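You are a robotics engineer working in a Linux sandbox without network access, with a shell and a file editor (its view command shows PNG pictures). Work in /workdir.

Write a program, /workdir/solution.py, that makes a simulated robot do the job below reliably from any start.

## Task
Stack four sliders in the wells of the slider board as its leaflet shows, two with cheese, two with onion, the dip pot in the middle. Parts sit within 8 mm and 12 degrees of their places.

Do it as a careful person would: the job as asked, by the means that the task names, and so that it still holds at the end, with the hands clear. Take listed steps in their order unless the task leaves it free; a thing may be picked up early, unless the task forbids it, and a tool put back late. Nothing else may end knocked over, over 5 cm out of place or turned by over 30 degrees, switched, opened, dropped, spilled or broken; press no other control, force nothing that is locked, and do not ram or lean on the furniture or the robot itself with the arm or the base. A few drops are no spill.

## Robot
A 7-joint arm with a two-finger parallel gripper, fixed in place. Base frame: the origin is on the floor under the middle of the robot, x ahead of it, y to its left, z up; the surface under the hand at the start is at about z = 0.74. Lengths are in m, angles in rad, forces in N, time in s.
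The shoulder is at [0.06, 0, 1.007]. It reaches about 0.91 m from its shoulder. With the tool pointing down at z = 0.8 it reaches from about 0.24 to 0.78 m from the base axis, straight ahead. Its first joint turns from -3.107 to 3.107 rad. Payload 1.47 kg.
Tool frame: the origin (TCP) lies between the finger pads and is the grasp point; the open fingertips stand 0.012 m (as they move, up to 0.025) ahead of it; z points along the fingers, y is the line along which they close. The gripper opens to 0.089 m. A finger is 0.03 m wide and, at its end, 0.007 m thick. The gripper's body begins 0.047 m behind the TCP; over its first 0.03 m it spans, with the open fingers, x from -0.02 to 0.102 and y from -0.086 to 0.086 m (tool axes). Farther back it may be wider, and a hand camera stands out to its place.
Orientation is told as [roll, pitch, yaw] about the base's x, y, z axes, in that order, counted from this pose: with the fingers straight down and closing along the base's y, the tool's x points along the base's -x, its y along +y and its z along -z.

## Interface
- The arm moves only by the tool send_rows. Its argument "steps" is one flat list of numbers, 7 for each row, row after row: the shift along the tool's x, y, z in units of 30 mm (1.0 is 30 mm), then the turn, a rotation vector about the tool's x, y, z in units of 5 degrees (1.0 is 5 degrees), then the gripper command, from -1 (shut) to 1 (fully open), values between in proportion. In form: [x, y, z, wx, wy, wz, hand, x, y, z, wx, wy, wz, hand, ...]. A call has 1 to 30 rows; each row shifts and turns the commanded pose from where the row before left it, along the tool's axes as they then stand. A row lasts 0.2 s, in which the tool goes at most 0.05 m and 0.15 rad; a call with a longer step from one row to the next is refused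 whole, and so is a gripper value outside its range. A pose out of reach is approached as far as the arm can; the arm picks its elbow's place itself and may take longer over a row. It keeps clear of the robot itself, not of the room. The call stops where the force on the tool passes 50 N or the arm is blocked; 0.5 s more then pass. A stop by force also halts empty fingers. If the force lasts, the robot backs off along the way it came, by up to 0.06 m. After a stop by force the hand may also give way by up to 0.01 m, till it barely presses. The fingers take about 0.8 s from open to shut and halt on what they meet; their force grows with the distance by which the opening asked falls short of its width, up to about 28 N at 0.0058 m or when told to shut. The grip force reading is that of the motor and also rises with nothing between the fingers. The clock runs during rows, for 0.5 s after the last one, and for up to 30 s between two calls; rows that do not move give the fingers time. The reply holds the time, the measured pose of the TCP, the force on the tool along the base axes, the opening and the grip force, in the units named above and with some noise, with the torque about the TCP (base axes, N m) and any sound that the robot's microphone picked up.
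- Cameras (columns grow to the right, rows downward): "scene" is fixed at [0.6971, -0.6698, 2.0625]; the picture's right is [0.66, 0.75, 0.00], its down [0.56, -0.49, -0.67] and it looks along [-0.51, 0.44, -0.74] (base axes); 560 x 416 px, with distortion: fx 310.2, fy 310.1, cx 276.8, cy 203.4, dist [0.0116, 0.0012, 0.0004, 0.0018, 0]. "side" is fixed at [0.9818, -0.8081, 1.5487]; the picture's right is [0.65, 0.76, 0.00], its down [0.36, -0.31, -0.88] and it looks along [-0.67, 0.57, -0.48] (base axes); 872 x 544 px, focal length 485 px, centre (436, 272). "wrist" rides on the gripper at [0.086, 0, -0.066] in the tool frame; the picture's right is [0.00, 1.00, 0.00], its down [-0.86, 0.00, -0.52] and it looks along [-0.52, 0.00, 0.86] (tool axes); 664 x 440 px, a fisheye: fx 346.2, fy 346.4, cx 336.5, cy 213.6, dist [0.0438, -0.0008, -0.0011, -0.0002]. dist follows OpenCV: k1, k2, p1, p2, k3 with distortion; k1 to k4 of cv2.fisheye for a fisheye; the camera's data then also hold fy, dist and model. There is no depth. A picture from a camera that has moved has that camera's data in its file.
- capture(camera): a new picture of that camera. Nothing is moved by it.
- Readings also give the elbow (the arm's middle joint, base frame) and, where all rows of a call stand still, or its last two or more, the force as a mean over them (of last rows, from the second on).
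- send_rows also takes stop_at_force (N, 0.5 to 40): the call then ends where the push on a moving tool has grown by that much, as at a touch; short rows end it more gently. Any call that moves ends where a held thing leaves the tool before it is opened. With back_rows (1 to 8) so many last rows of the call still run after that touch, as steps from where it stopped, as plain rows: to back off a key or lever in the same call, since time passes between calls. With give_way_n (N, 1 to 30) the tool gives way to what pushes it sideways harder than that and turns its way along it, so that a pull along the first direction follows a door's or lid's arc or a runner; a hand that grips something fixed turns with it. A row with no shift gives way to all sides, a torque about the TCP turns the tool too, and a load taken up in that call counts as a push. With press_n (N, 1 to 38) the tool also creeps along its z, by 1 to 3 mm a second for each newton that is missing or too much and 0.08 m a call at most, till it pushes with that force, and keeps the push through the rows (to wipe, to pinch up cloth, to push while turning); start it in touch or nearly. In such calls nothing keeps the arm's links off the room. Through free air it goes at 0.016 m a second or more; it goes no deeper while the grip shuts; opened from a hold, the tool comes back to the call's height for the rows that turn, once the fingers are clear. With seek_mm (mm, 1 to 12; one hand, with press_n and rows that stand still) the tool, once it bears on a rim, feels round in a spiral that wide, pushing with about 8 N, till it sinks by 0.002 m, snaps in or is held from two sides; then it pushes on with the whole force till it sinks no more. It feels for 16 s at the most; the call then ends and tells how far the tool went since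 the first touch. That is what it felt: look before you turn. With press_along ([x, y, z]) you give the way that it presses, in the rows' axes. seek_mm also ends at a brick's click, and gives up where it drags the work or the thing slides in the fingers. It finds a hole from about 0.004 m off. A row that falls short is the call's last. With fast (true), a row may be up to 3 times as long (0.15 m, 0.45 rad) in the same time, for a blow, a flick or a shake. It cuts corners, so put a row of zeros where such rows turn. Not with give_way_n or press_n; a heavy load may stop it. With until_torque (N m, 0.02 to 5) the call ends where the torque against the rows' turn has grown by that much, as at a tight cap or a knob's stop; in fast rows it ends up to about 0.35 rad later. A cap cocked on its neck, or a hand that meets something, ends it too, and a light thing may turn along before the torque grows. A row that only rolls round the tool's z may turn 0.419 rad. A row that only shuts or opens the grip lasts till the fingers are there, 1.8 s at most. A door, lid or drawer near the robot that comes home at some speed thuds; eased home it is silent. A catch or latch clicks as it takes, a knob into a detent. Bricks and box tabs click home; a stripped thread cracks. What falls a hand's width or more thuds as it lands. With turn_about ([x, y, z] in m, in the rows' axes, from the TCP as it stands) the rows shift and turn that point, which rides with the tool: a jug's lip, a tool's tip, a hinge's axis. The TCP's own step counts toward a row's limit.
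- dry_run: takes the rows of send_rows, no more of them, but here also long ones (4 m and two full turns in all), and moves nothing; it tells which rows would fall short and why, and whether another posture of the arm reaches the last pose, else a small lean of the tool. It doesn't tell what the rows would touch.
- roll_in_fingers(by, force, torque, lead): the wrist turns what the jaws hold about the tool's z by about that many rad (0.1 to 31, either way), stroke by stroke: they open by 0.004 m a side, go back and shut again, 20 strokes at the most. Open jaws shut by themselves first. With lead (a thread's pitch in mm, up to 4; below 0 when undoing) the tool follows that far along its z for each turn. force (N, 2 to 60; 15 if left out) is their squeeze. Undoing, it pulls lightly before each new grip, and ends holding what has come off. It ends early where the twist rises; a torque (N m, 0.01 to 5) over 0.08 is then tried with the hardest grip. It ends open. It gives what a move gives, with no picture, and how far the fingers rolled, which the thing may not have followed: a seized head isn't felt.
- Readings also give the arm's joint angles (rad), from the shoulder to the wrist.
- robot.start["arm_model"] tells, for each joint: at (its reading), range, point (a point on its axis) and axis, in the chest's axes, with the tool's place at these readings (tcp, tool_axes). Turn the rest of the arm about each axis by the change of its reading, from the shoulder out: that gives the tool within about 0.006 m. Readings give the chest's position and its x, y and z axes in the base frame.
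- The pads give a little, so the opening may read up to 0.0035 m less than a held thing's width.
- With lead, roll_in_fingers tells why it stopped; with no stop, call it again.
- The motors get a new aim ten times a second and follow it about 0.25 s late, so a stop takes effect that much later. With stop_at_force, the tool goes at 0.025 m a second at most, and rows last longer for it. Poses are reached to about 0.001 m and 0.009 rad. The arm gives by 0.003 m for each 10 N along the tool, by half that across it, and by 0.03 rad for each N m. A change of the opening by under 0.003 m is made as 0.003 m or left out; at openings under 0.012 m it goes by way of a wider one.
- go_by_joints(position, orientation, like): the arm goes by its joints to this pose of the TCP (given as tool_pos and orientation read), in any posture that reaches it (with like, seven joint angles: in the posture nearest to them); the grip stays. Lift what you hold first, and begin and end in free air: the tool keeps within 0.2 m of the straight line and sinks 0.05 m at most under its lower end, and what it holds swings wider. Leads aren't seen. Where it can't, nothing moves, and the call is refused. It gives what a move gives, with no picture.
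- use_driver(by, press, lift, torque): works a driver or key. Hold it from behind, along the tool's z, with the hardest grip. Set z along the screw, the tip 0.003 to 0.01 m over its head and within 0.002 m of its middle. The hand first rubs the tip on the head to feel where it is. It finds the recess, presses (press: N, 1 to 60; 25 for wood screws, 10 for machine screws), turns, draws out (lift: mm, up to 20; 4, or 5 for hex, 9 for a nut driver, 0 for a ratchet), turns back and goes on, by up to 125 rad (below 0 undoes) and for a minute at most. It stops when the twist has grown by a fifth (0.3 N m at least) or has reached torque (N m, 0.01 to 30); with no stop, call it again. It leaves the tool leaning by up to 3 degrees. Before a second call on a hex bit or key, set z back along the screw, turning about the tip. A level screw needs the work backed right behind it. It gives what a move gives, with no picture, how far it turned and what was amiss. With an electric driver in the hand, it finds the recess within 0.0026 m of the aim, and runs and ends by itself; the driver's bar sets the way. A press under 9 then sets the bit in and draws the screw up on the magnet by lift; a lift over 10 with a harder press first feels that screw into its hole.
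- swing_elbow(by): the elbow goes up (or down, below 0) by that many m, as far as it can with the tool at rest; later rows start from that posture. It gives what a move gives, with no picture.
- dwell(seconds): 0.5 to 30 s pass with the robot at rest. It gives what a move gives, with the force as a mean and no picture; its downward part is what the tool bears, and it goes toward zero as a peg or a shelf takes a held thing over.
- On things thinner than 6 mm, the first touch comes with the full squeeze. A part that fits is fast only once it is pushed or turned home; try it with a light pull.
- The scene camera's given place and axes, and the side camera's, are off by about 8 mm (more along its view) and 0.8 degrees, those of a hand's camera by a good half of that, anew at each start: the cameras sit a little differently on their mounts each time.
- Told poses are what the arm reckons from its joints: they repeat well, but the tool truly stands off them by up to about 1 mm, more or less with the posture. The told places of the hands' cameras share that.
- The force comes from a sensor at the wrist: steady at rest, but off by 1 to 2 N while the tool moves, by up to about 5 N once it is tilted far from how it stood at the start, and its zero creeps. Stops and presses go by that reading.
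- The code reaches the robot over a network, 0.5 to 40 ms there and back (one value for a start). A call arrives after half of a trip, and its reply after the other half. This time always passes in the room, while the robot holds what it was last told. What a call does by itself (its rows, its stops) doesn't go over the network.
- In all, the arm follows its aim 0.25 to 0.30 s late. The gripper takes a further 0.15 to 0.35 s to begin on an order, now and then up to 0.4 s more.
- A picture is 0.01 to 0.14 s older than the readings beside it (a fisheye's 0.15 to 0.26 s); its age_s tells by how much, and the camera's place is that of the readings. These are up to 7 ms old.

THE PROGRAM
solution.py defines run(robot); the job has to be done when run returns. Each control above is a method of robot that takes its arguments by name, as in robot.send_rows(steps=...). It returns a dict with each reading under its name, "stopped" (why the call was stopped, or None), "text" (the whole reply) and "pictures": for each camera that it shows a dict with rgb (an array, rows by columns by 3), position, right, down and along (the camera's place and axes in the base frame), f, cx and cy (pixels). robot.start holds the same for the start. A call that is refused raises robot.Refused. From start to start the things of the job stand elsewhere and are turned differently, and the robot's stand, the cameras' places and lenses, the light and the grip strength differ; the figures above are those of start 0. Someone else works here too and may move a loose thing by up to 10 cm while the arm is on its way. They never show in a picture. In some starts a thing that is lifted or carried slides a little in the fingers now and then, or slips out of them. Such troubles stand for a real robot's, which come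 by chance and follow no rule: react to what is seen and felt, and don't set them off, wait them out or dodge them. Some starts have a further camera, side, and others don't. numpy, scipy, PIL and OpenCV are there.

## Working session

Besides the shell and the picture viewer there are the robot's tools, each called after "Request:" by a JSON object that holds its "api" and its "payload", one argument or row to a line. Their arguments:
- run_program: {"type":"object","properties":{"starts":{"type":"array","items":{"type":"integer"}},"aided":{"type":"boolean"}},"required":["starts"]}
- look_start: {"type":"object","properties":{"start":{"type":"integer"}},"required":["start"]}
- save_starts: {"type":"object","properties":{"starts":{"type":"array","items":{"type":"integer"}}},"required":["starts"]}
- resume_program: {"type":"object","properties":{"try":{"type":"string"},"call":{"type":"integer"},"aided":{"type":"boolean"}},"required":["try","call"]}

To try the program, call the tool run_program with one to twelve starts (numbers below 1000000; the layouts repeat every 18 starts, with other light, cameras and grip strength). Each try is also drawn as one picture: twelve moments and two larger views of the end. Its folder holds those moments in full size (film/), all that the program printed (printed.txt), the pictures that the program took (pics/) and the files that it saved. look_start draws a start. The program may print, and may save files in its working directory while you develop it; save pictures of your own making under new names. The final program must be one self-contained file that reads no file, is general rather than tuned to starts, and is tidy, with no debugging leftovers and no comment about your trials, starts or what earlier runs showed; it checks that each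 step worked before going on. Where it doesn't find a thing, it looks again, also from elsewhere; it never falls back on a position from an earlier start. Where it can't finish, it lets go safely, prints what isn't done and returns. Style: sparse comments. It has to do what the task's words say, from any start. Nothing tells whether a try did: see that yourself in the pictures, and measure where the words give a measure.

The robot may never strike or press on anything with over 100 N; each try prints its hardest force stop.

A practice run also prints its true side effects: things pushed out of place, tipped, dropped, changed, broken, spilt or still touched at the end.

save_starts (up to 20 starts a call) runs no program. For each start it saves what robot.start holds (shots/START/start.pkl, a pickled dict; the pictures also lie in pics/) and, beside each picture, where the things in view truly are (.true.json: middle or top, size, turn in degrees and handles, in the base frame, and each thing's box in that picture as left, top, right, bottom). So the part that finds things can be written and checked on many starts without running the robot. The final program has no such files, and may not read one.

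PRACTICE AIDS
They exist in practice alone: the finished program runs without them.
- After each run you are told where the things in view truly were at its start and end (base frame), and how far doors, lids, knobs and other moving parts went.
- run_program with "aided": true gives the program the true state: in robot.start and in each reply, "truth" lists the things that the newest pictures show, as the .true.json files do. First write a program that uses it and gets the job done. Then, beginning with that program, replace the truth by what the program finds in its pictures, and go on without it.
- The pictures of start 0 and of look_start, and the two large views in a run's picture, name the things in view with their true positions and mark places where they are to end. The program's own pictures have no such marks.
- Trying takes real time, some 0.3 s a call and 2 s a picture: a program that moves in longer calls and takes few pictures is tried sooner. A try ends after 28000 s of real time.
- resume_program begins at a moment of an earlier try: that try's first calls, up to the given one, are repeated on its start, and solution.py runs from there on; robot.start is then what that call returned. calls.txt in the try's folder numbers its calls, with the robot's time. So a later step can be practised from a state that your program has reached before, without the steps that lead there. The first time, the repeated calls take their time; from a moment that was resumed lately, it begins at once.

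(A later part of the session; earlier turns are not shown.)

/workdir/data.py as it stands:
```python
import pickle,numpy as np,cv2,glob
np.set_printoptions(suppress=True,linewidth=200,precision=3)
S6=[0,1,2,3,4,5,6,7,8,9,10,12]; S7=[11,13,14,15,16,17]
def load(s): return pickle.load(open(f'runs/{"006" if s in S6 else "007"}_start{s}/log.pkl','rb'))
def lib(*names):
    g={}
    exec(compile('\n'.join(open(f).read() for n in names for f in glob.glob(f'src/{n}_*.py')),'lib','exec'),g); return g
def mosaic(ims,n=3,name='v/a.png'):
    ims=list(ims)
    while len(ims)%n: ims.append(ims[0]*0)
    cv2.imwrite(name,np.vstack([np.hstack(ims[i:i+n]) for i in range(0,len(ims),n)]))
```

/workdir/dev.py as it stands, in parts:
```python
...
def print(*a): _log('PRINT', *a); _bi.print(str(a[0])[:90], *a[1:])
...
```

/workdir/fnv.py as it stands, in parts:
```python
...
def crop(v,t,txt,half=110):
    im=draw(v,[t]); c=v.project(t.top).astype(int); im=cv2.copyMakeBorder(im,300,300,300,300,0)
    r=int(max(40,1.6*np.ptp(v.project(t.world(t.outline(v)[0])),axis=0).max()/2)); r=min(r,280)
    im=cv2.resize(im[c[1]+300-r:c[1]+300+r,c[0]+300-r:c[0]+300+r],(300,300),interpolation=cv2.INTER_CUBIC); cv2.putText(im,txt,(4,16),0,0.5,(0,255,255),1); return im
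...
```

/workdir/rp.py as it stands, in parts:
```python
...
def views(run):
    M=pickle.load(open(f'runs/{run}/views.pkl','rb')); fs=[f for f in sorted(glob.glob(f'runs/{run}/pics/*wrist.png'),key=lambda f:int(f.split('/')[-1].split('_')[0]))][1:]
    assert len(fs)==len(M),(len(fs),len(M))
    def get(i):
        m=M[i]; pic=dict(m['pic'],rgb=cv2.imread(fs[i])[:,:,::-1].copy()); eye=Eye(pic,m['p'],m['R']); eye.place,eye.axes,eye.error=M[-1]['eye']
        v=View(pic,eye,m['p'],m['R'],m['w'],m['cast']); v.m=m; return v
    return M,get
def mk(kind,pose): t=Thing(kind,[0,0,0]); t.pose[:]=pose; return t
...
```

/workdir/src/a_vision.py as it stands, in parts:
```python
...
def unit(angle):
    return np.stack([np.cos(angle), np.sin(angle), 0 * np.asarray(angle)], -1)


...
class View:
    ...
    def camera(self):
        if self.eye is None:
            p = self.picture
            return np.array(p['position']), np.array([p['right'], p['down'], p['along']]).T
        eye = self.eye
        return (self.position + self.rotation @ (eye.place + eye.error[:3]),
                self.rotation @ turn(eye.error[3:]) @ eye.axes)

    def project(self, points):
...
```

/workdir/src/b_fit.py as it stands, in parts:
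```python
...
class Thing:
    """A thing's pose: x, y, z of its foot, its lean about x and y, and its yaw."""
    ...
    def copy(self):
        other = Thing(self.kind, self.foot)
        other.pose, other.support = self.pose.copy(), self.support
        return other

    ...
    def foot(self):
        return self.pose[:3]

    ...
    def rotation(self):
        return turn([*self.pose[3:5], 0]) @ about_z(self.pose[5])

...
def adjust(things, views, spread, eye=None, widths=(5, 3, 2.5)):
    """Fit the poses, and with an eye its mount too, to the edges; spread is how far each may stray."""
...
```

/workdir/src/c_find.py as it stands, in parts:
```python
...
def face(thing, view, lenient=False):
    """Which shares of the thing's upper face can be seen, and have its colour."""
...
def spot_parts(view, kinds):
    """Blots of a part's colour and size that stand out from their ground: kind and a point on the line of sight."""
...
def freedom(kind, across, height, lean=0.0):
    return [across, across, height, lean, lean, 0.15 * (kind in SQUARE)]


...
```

```bash
cd /workdir && grep -n "PICK" runs/033_start222/trace.txt | head -1; awk '/PICK/{c++} c>=1' runs/033_start222/trace.txt | grep -v "STOCK \(top\|onion\|cheese\)" | cut -c1-190 | grep -v "PIC [0-9]" | awk '/PRINT/{p=1} /PICK/{p=0} !p || !/   \. /' | head -110
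```

```text
47: 625.2 PICK patty [528.2, 495.5, 746.3] lean 0.0 sup 0.93 ERR [0.2, -0.5, -0.7] tilt 6
 625.2 PICK patty [528.2, 495.5, 746.3] lean 0.0 sup 0.93 ERR [0.2, -0.5, -0.7] tilt 6
 625.2 PLAN twist 0 tilt 16 gap 18.3
 631.4    . 35 [0.5278, 0.4971, 0.8799] [-0.002, 0.281, -2.327] F [0.8, 0.1, 0.5] w 0.0694 0.0 q 1.0 0.6 -0.3 1.5 0.2 0.7 -0.1 
 632.4    . 36 [0.5284, 0.4968, 0.8807] [-0.002, 0.281, -2.327] F [0.4, -0.2, 0.4] w 0.0694 0.0 q 1.0 0.6 -0.3 1.5 0.2 0.7 -0.1 
 632.4 follow patty [528.5, 495.9, 747.7] lean 0.0 sup 0.93 ERR [0.5, -0.1, 0.7] tilt 6
 632.4 settle_pose patty [528.6, 496.0, 748.2] lean 0.0 sup 0.93 ERR [0.6, 0.0, 1.2] tilt 6
 637.2    . 38 [0.5273, 0.4958, 0.7942] [-0.003, 0.281, -2.327] F [0.9, -0.6, 0.8] w 0.0694 0.1 q 1.0 0.8 -0.2 1.6 0.3 0.6 -0.2 
 638.2    . 39 [0.5276, 0.4962, 0.7947] [-0.002, 0.281, -2.327] F [0.9, 0.1, 0.4] w 0.0694 0.1 q 1.0 0.8 -0.2 1.6 0.3 0.6 -0.2 
 638.2 follow patty [528.1, 496.2, 747.3] lean 0.0 sup 0.77 ERR [0.1, 0.2, 0.3] tilt 6
 638.2 settle_pose patty [527.9, 496.3, 747.6] lean 6.3 sup 0.93 ERR [0.5, -0.2, 0.5] tilt 6
 640.2    . 41 [0.5283, 0.4959, 0.7763] [-0.002, 0.283, -2.327] F [1.0, 0.2, 0.3] w 0.0694 0.1 q 1.0 0.8 -0.2 1.6 0.3 0.5 -0.2 
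 642.0    . 42 [0.528, 0.4962, 0.7764] [-0.002, 0.283, -2.327] F [1.2, 0.2, 0.8] w 0.0542 5.2 q 1.0 0.8 -0.2 1.6 0.3 0.5 -0.2 
 643.0    . 43 [0.528, 0.4962, 0.7764] [-0.002, 0.283, -2.327] F [1.1, 0.2, 0.8] w 0.0542 5.5 q 1.0 0.8 -0.2 1.6 0.3 0.5 -0.2 
 644.0    . 44 [0.528, 0.4962, 0.7764] [-0.002, 0.283, -2.327] F [1.1, 0.2, 0.9] w 0.0542 5.3 q 1.0 0.8 -0.2 1.6 0.3 0.5 -0.2 
 644.0 GRIPPED 0.0542 5.3
 644.0 PLACE (1, -1) patty [416.0, 515.2, 767.5] lean 0.0 sup 0.00 ERR [85.0, 58.2, -0.5] tilt 0
 645.1    . 45 [0.5278, 0.4962, 0.8093] [-0.002, 0.283, -2.327] F [1.1, -0.2, 0.7] w 0.0519 0.1 q 1.0 0.7 -0.3 1.6 0.3 0.6 -0.2 stopped in row 3: the held thing left the tool; the commanded 
 646.1    . 46 [0.5278, 0.4962, 0.8093] [-0.002, 0.283, -2.327] F [1.1, -0.1, 0.7] w 0.0519 0.1 q 1.0 0.7 -0.3 1.6 0.3 0.6 -0.2 
 647.1    . 47 [0.5278, 0.4962, 0.8093] [-0.002, 0.283, -2.327] F [1.1, -0.1, 0.8] w 0.0519 0.0 q 1.0 0.7 -0.3 1.6 0.3 0.6 -0.2 
 648.1    . 48 [0.5278, 0.4962, 0.8093] [-0.002, 0.283, -2.327] F [1.1, -0.1, 0.8] w 0.0519 0.0 q 1.0 0.7 -0.3 1.6 0.3 0.6 -0.2 
 648.1 PRINT Trying again: the patty slipped out of the fingers.
 656.9 STOCK patty [528.3, 495.3, 746.4] lean 0.0 sup 0.94 ERR [0.3, 0.3, -0.6] tilt 6
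 661.6 follow board [343.7, 528.7, 739.5] lean 0.0 sup 0.99 ERR [-0.3, -0.3, 0.0] tilt 0 dyaw 0.4
 661.6 follow pot [343.7, 528.5, 751.6] lean 0.1 sup 0.99 ERR [-0.3, -0.5, -0.4] tilt 0
 661.6 follow patty [355.8, 600.2, 768.1] lean 0.3 sup 0.78 ERR [-0.2, -0.8, 0.1] tilt 0
 661.6 follow base [416.1, 515.4, 751.6] lean 0.2 sup 0.73 ERR [-0.9, 0.4, -0.4] tilt 0
 661.6 follow patty [271.7, 542.4, 767.8] lean 0.3 sup 0.76 ERR [-0.3, -0.6, -0.2] tilt 0
 661.6 follow patty [330.9, 457.0, 768.0] lean 0.7 sup 0.85 ERR [-0.1, 0.1, -0.0] tilt 0
 661.6 PICK patty [528.3, 495.3, 746.4] lean 0.0 sup 0.94 ERR [0.3, 0.3, -0.6] tilt 6
 661.6 PLAN twist 0 tilt 16 gap 18.3
 664.0    . 62 [0.5273, 0.4962, 0.8811] [-0.005, 0.281, -2.325] F [0.5, -0.1, 0.6] w 0.0698 0.1 q 1.0 0.6 -0.3 1.5 0.2 0.7 -0.1 
 665.1    . 63 [0.5274, 0.4961, 0.8809] [-0.005, 0.281, -2.325] F [0.5, 0.0, 0.6] w 0.0698 0.1 q 1.0 0.6 -0.3 1.5 0.2 0.7 -0.2 
 665.1 follow patty [528.4, 495.8, 747.6] lean 0.0 sup 0.93 ERR [0.4, 0.8, 0.6] tilt 6
 665.1 settle_pose patty [528.4, 495.9, 748.0] lean 0.0 sup 0.93 ERR [0.4, 0.9, 1.0] tilt 6
 670.1    . 65 [0.5284, 0.4965, 0.7936] [0.004, 0.283, -2.323] F [0.6, 0.2, 1.0] w 0.0698 0.0 q 1.0 0.8 -0.2 1.6 0.3 0.6 -0.2 
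 671.1    . 66 [0.5285, 0.4965, 0.7936] [0.004, 0.283, -2.323] F [0.6, 0.1, 1.0] w 0.0698 0.0 q 1.0 0.8 -0.2 1.6 0.3 0.6 -0.2 
 671.1 follow patty [528.4, 495.9, 747.2] lean 0.0 sup 0.74 ERR [0.4, 0.9, 0.2] tilt 6
 671.1 settle_pose patty [528.2, 496.0, 747.2] lean 5.1 sup 0.91 ERR [0.7, 0.7, 0.2] tilt 6
 673.1    . 68 [0.528, 0.4955, 0.7749] [0.004, 0.283, -2.323] F [0.9, 0.1, 1.0] w 0.0698 0.1 q 1.0 0.8 -0.2 1.6 0.3 0.5 -0.2 
 674.6    . 69 [0.5278, 0.4957, 0.7751] [0.003, 0.283, -2.33] F [1.1, 0.1, 0.9] w 0.055 5.5 q 1.0 0.8 -0.2 1.6 0.3 0.5 -0.2 
 675.6    . 70 [0.5277, 0.4957, 0.7751] [0.005, 0.283, -2.33] F [1.0, 0.1, 0.9] w 0.055 5.5 q 1.0 0.8 -0.2 1.6 0.3 0.5 -0.2 
 676.6    . 71 [0.5277, 0.4957, 0.7751] [0.003, 0.283, -2.33] F [1.0, 0.2, 1.1] w 0.055 5.4 q 1.0 0.8 -0.2 1.6 0.3 0.5 -0.2 
 676.6 GRIPPED 0.055 5.4
 676.6 PLACE (1, -1) patty [416.0, 515.1, 767.5] lean 0.0 sup 0.00 ERR [85.0, 58.1, -0.5] tilt 0
 677.7    . 72 [0.5279, 0.496, 0.8186] [0.003, 0.283, -2.33] F [0.4, 0.1, 0.7] w 0.0523 0.1 q 1.0 0.7 -0.2 1.6 0.3 0.6 -0.1 stopped in row 4: the held thing left the tool; the commanded pose
 678.7    . 73 [0.5279, 0.496, 0.8185] [0.003, 0.283, -2.332] F [0.4, 0.1, 0.9] w 0.0523 0.0 q 1.0 0.7 -0.2 1.6 0.3 0.6 -0.1 
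 679.8    . 74 [0.5279, 0.496, 0.8184] [0.003, 0.283, -2.33] F [0.3, 0.1, 0.9] w 0.0523 0.2 q 1.0 0.7 -0.2 1.6 0.3 0.6 -0.1 
 680.8    . 75 [0.5279, 0.496, 0.8185] [0.003, 0.283, -2.33] F [0.4, 0.1, 0.8] w 0.0523 0.0 q 1.0 0.7 -0.2 1.6 0.3 0.6 -0.1 
 680.8 PRINT Trying again: the patty slipped out of the fingers.
 689.3 STOCK patty [529.3, 496.8, 746.5] lean 0.0 sup 0.94 ERR [-0.7, -0.2, -0.5] tilt 6
 693.4 follow board [344.0, 528.7, 739.5] lean 0.0 sup 1.00 ERR [-0.0, -0.3, 0.0] tilt 0 dyaw 0.3
 693.4 follow pot [343.8, 528.5, 751.7] lean 0.1 sup 0.99 ERR [-0.2, -0.5, -0.3] tilt 0
 693.4 follow patty [355.9, 600.3, 768.1] lean 0.2 sup 0.78 ERR [-0.1, -0.7, 0.1] tilt 0
 693.4 follow base [416.3, 515.3, 751.7] lean 0.5 sup 0.73 ERR [-0.7, 0.4, -0.3] tilt 0
 693.4 follow patty [271.8, 542.5, 767.8] lean 0.3 sup 0.75 ERR [-0.1, -0.4, -0.2] tilt 0
 693.4 follow patty [330.9, 457.1, 767.9] lean 0.7 sup 0.87 ERR [-0.0, 0.1, -0.1] tilt 0
 693.4 PICK patty [529.3, 496.8, 746.5] lean 0.0 sup 0.94 ERR [-0.7, -0.2, -0.5] tilt 6
 693.4 PLAN twist 0 tilt 16 gap 19.8
 695.9    . 89 [0.5284, 0.4977, 0.8793] [-0.002, 0.274, -2.328] F [0.6, 0.0, 0.8] w 0.0698 0.1 q 1.0 0.6 -0.2 1.5 0.2 0.7 -0.1 
 696.9    . 90 [0.5285, 0.4976, 0.8794] [-0.002, 0.274, -2.328] F [0.5, 0.1, 0.9] w 0.0698 0.0 q 1.0 0.6 -0.2 1.5 0.2 0.7 -0.1 
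 696.9 follow patty [529.5, 497.1, 747.6] lean 0.0 sup 0.92 ERR [-0.5, 0.1, 0.6] tilt 6
 696.9 settle_pose patty [529.6, 497.2, 748.0] lean 0.0 sup 0.92 ERR [-0.4, 0.2, 1.0] tilt 6
 701.7    . 92 [0.53, 0.4981, 0.7947] [-0.002, 0.274, -2.328] F [0.6, 0.0, 0.5] w 0.0698 0.1 q 1.0 0.8 -0.2 1.5 0.3 0.6 -0.2 
 702.7    . 93 [0.5299, 0.4981, 0.7946] [-0.002, 0.274, -2.328] F [0.6, -0.1, 0.5] w 0.0698 0.0 q 1.0 0.8 -0.2 1.5 0.3 0.6 -0.2 
 702.7 follow patty [529.5, 496.9, 747.3] lean 0.0 sup 0.77 ERR [-0.5, -0.1, 0.3] tilt 6
 702.7 settle_pose patty [529.2, 497.4, 747.7] lean 6.1 sup 0.92 ERR [-0.3, -0.1, 0.7] tilt 6
 704.7    . 95 [0.5299, 0.4977, 0.7755] [-0.003, 0.281, -2.328] F [0.3, 0.1, 0.8] w 0.0698 0.0 q 1.0 0.8 -0.2 1.6 0.3 0.5 -0.2 
 706.2    . 96 [0.53, 0.4976, 0.7756] [-0.003, 0.281, -2.328] F [0.3, -0.1, 1.3] w 0.0542 6.7 q 1.0 0.8 -0.2 1.6 0.3 0.5 -0.2 
 707.2    . 97 [0.53, 0.4976, 0.7757] [-0.003, 0.281, -2.328] F [0.5, 0.1, 1.1] w 0.0542 6.0 q 1.0 0.8 -0.2 1.6 0.3 0.5 -0.2 
 708.2    . 98 [0.53, 0.4976, 0.7757] [-0.003, 0.281, -2.328] F [0.4, 0.0, 1.2] w 0.0542 6.3 q 1.0 0.8 -0.2 1.6 0.3 0.5 -0.2 
 708.2 GRIPPED 0.0542 6.3
 708.2 PLACE (1, -1) patty [416.2, 515.1, 767.5] lean 0.0 sup 0.00 ERR [85.2, 58.1, -0.5] tilt 0
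 709.3    . 99 [0.5298, 0.4977, 0.808] [-0.003, 0.281, -2.328] F [0.6, 0.0, 0.4] w 0.0515 0.0 q 1.0 0.7 -0.2 1.6 0.3 0.6 -0.2 stopped in row 3: the held thing left the tool; the commanded po
 710.3    . 100 [0.5298, 0.4977, 0.808] [-0.003, 0.281, -2.328] F [0.5, 0.0, 0.5] w 0.0515 0.0 q 1.0 0.7 -0.2 1.6 0.3 0.6 -0.2 
 711.3    . 101 [0.5299, 0.4977, 0.808] [-0.003, 0.281, -2.328] F [0.4, -0.1, 0.6] w 0.0515 0.1 q 1.0 0.7 -0.2 1.6 0.3 0.6 -0.2 
 712.3    . 102 [0.5298, 0.4977, 0.808] [-0.003, 0.281, -2.328] F [0.5, -0.1, 0.6] w 0.0515 0.1 q 1.0 0.7 -0.2 1.6 0.3 0.6 -0.2 
 712.3 PRINT Trying again: the patty slipped out of the fingers.
 721.1 STOCK patty [529.9, 496.5, 745.6] lean 0.0 sup 0.94 ERR [-0.1, 0.5, -1.4] tilt 6
 725.2 follow board [343.7, 528.6, 739.5] lean 0.0 sup 0.99 ERR [-0.3, -0.4, 0.0] tilt 0 dyaw 0.4
 725.2 follow pot [343.7, 528.5, 751.6] lean 0.1 sup 0.99 ERR [-0.3, -0.5, -0.4] tilt 0
 725.2 follow patty [355.7, 600.2, 768.0] lean 0.2 sup 0.78 ERR [-0.3, -0.8, 0.0] tilt 0
 725.2 follow base [416.1, 515.4, 751.5] lean 0.3 sup 0.72 ERR [-0.9, 0.4, -0.5] tilt 0
 725.2 follow patty [271.7, 542.3, 767.8] lean 0.3 sup 0.74 ERR [-0.3, -0.7, -0.2] tilt 0
 725.2 follow patty [330.9, 457.1, 768.0] lean 0.7 sup 0.86 ERR [-0.1, 0.2, -0.0] tilt 0
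 725.2 PICK patty [529.9, 496.5, 745.6] lean 0.0 sup 0.94 ERR [-0.1, 0.5, -1.4] tilt 6
 725.2 PLAN twist 0 tilt 16 gap 20.4
 727.0    . 116 [0.5297, 0.4966, 0.8792] [-0.004, 0.277, -2.328] F [0.5, 0.0, 0.3] w 0.0694 0.0 q 1.0 0.6 -0.2 1.5 0.2 0.7 -0.1 
 728.0    . 117 [0.5295, 0.4966, 0.8791] [-0.002, 0.279, -2.328] F [0.4, 0.1, 0.5] w 0.0694 0.1 q 1.0 0.6 -0.2 1.5 0.2 0.7 -0.1 
 728.0 follow patty [530.0, 496.4, 747.1] lean 0.0 sup 0.92 ERR [-0.0, 0.4, 0.1] tilt 6
 728.0 settle_pose patty [530.1, 496.5, 747.6] lean 0.0 sup 0.93 ERR [0.1, 0.5, 0.6] tilt 6
 732.0    . 119 [0.5302, 0.4973, 0.7948] [-0.002, 0.279, -2.328] F [0.6, -0.2, 0.7] w 0.0694 0.1 q 1.0 0.8 -0.2 1.6 0.3 0.6 -0.2 
 733.0    . 120 [0.53, 0.4973, 0.7948] [-0.002, 0.279, -2.328] F [0.5, -0.1, 0.8] w 0.0694 0.1 q 1.0 0.8 -0.2 1.6 0.3 0.6 -0.2 
 733.0 follow patty [529.9, 496.6, 747.4] lean 0.0 sup 0.77 ERR [-0.1, 0.6, 0.4] tilt 6
 733.0 settle_pose patty [529.6, 497.0, 747.8] lean 6.2 sup 0.94 ERR [0.2, 0.5, 0.8] tilt 6
 735.0    . 122 [0.53, 0.4976, 0.7762] [0.007, 0.279, -2.325] F [0.4, 0.3, 0.9] w 0.0694 0.1 q 1.0 0.8 -0.2 1.6 0.3 0.5 -0.2 
 736.6    . 123 [0.5296, 0.4979, 0.7764] [0.007, 0.281, -2.325] F [0.5, 0.1, 0.9] w 0.0542 3.8 q 1.0 0.8 -0.2 1.6 0.3 0.5 -0.2 
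 737.6    . 124 [0.5295, 0.4979, 0.7764] [0.007, 0.281, -2.325] F [0.4, -0.1, 0.9] w 0.0542 4.6 q 1.0 0.8 -0.2 1.6 0.3 0.5 -0.2 
 738.6    . 125 [0.5295, 0.4979, 0.7764] [0.007, 0.281, -2.325] F [0.4, 0.0, 0.9] w 0.0542 4.5 q 1.0 0.8 -0.2 1.6 0.3 0.5 -0.2 
 738.6 GRIPPED 0.0542 4.5
 738.6 PLACE (1, -1) patty [416.0, 515.1, 767.5] lean 0.0 sup 0.00 ERR [85.0, 58.1, -0.5] tilt 0
 740.0    . 126 [0.5292, 0.4977, 0.8288] [0.007, 0.281, -2.325] F [0.6, 0.6, -0.1] w 0.0542 4.2 q 1.0 0.7 -0.2 1.6 0.2 0.6 -0.1 
 741.3    . 127 [0.4378, 0.5142, 0.8294] [0.096, 0.288, -2.487] F [1.1, -0.4, 0.8] w 0.0519 0.0 q 1.3 0.6 -0.4 1.8 0.1 0.6 0.3 stopped in row 5: the held thing left the tool; the commanded p
 742.3    . 128 [0.4378, 0.5142, 0.8294] [0.096, 0.288, -2.487] F [0.4, 0.8, 0.6] w 0.0519 0.0 q 1.3 0.6 -0.4 1.8 0.1 0.6 0.3 
 743.3    . 129 [0.4378, 0.5142, 0.8294] [0.096, 0.288, -2.487] F [0.3, 0.8, 0.7] w 0.0519 0.1 q 1.3 0.6 -0.4 1.8 0.1 0.6 0.3 
 744.3    . 130 [0.4378, 0.5142, 0.8294] [0.096, 0.288, -2.487] F [0.3, 0.7, 0.7] w 0.0519 0.1 q 1.3 0.6 -0.4 1.8 0.1 0.6 0.3 
 744.3 PRINT Trying again: the patty slipped out of the fingers.
 753.0 STOCK patty [483.5, 512.4, 749.4] lean 20.3 sup 0.90 ERR [-0.2, -0.7, -0.1] tilt 23
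 756.3 follow board [343.9, 528.6, 739.5] lean 0.0 sup 0.99 ERR [-0.1, -0.4, 0.0] tilt 0 dyaw 0.3
 756.3 follow pot [343.9, 528.4, 751.7] lean 0.2 sup 0.99 ERR [-0.2, -0.6, -0.3] tilt 0
 756.3 follow patty [355.8, 600.2, 768.1] lean 0.2 sup 0.78 ERR [-0.2, -0.9, 0.1] tilt 0
```

Request:
{"api": "resume_program", "payload": {
  "try": "031_start216",
  "call": 62,
  "aided": true
}}

```text
start 216: the program ran to its end; ended at 251 s after 144 calls; force stops 0; side effects: none; picture: runs/034_start216/film.png
truly, at the start (base frame, m): slider board middle [0.455, 0.466, 0.748], turned -46.0 degrees; dip pot middle [0.524, 0.59, 0.755], turned -137.0 degrees; bun base middle [0.215, 0.48, 0.752], turned 138.0 degrees; grilled patty middle [0.417, 0.209, 0.751], turned 136.0 degrees; cheese square middle [0.477, 0.151, 0.751], turned -44.0 degrees; bun top middle [0.167, 0.568, 0.756], turned -107.0 degrees; bun base middle [0.271, 0.542, 0.752], turned -152.0 degrees; grilled patty middle [0.475, 0.269, 0.751], turned 171.0 degrees; cheese square middle [0.535, 0.21, 0.751], turned -38.0 degrees; bun top middle [0.247, 0.383, 0.752], turned 52.0 degrees; bun base middle [0.326, 0.604, 0.752], turned -82.0 degrees; grilled patty middle [0.344, 0.345, 0.747], turned -94.0 degrees; onion slice middle [0.593, 0.269, 0.752], turned -32.0 degrees; bun top middle [0.263, 0.66, 0.756], turned -122.0 degrees; bun base middle [0.381, 0.665, 0.752], turned -12.0 degrees; grilled patty middle [0.597, 0.381, 0.751], turned -51.0 degrees
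truly, at the end (base frame, m): slider board middle [0.455, 0.466, 0.748], turned -46.0 degrees; dip pot middle [0.512, 0.563, 0.761], turned -149.0 degrees; bun base middle [0.215, 0.48, 0.752], turned 138.0 degrees; grilled patty middle [0.417, 0.209, 0.751], turned 136.0 degrees; cheese square middle [0.477, 0.151, 0.751], turned -44.0 degrees; bun top middle [0.167, 0.568, 0.756], turned -107.0 degrees; bun base middle [0.271, 0.542, 0.752], turned -152.0 degrees; grilled patty middle [0.475, 0.269, 0.751], turned 171.0 degrees; cheese square middle [0.535, 0.21, 0.751], turned -38.0 degrees; bun top middle [0.247, 0.383, 0.752], turned 52.0 degrees; bun base middle [0.326, 0.604, 0.752], turned -82.0 degrees; grilled patty middle [0.344, 0.345, 0.747], turned -94.0 degrees; onion slice middle [0.593, 0.269, 0.752], turned -32.0 degrees; bun top middle [0.263, 0.66, 0.756], turned -122.0 degrees; bun base middle [0.381, 0.665, 0.752], turned -12.0 degrees; grilled patty middle [0.597, 0.381, 0.751], turned -51.0 degrees
Stopping: no dip pot was found.
Not done: 1 x dip pot, 4 x bun base, 4 x patty, 2 x onion, 2 x cheese, 4 x bun top
```

```bash
cd /workdir && cat > lp.py <<'E'
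from rp import *
from fnv import crop
run='034_start216'; M,get=views(run); b=mk('board',M[-1]['board'])
x=[x for x in M[10]['truth'] if x['name']=='dip pot'][0]; print(x)
a=np.radians(x['tilt']); ax=unit(b.pose[5]+np.pi/2)*a
t0=Thing('pot',[0,0,0]); t0.pose[3:5]=ax[:2]; t0.foot[:]=np.array(x['centre'])-t0.rotation@[0,0,0.015]
ims=[]
for i in range(len(M)):
    v=get(i); t=t0.copy()
    if face(t,v)[0]<0.8 or np.linalg.norm((v.camera()[0]-t.foot)[:2])>0.3: continue
    adjust([t],[v],freedom('pot',0.002,0.002,0.03))
    bl=[p for k,p in spot_parts(v,['pot']) if np.linalg.norm(v.project(p)-v.project(t.top))<15]
    ray=v.camera()[0]-t.top; ang=np.degrees(np.arccos(ray@t.rotation[:,2]/np.linalg.norm(ray)))
    print(i,'sup %.2f'%t.support,np.round(face(t,v),2),len(bl),'angle %.0f'%ang); ims.append(crop(v,t,str(i)))
mosaic(ims[:18],6)
E
python lp.py
```

```text
{'name': 'dip pot', 'centre': [0.512, 0.563, 0.761], 'size': [0.036, 0.036, 0.03], 'yaw': -149.0, 'tilt': 43, 'foot_top_z': [0.736, 0.786]}
0 sup 0.67 [1.   0.83] 0 angle 54
1 sup 0.73 [1.   0.84] 0 angle 53
2 sup 0.61 [1.   0.01] 0 angle 74
3 sup 0.81 [1.   0.66] 0 angle 60
4 sup 0.70 [1.   0.32] 0 angle 70
5 sup 0.75 [1.   0.76] 0 angle 58
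6 sup 0.72 [1.   0.95] 0 angle 40
7 sup 0.75 [1.   0.78] 0 angle 54
11 sup 0.76 [1.   0.76] 0 angle 58
12 sup 0.72 [1.   0.96] 0 angle 40
13 sup 0.72 [1.   0.79] 0 angle 54
21 sup 0.86 [1.   0.98] 0 angle 29
26 sup 0.72 [1.   0.43] 0 angle 67
27 sup 0.77 [1.  0.4] 0 angle 69
30 sup 0.81 [1.   0.94] 0 angle 43
31 sup 0.83 [1.   0.64] 0 angle 63
39 sup 0.86 [0.7  0.97] 0 angle 30
45 sup 0.55 [0.96 0.  ] 0 angle 78
```

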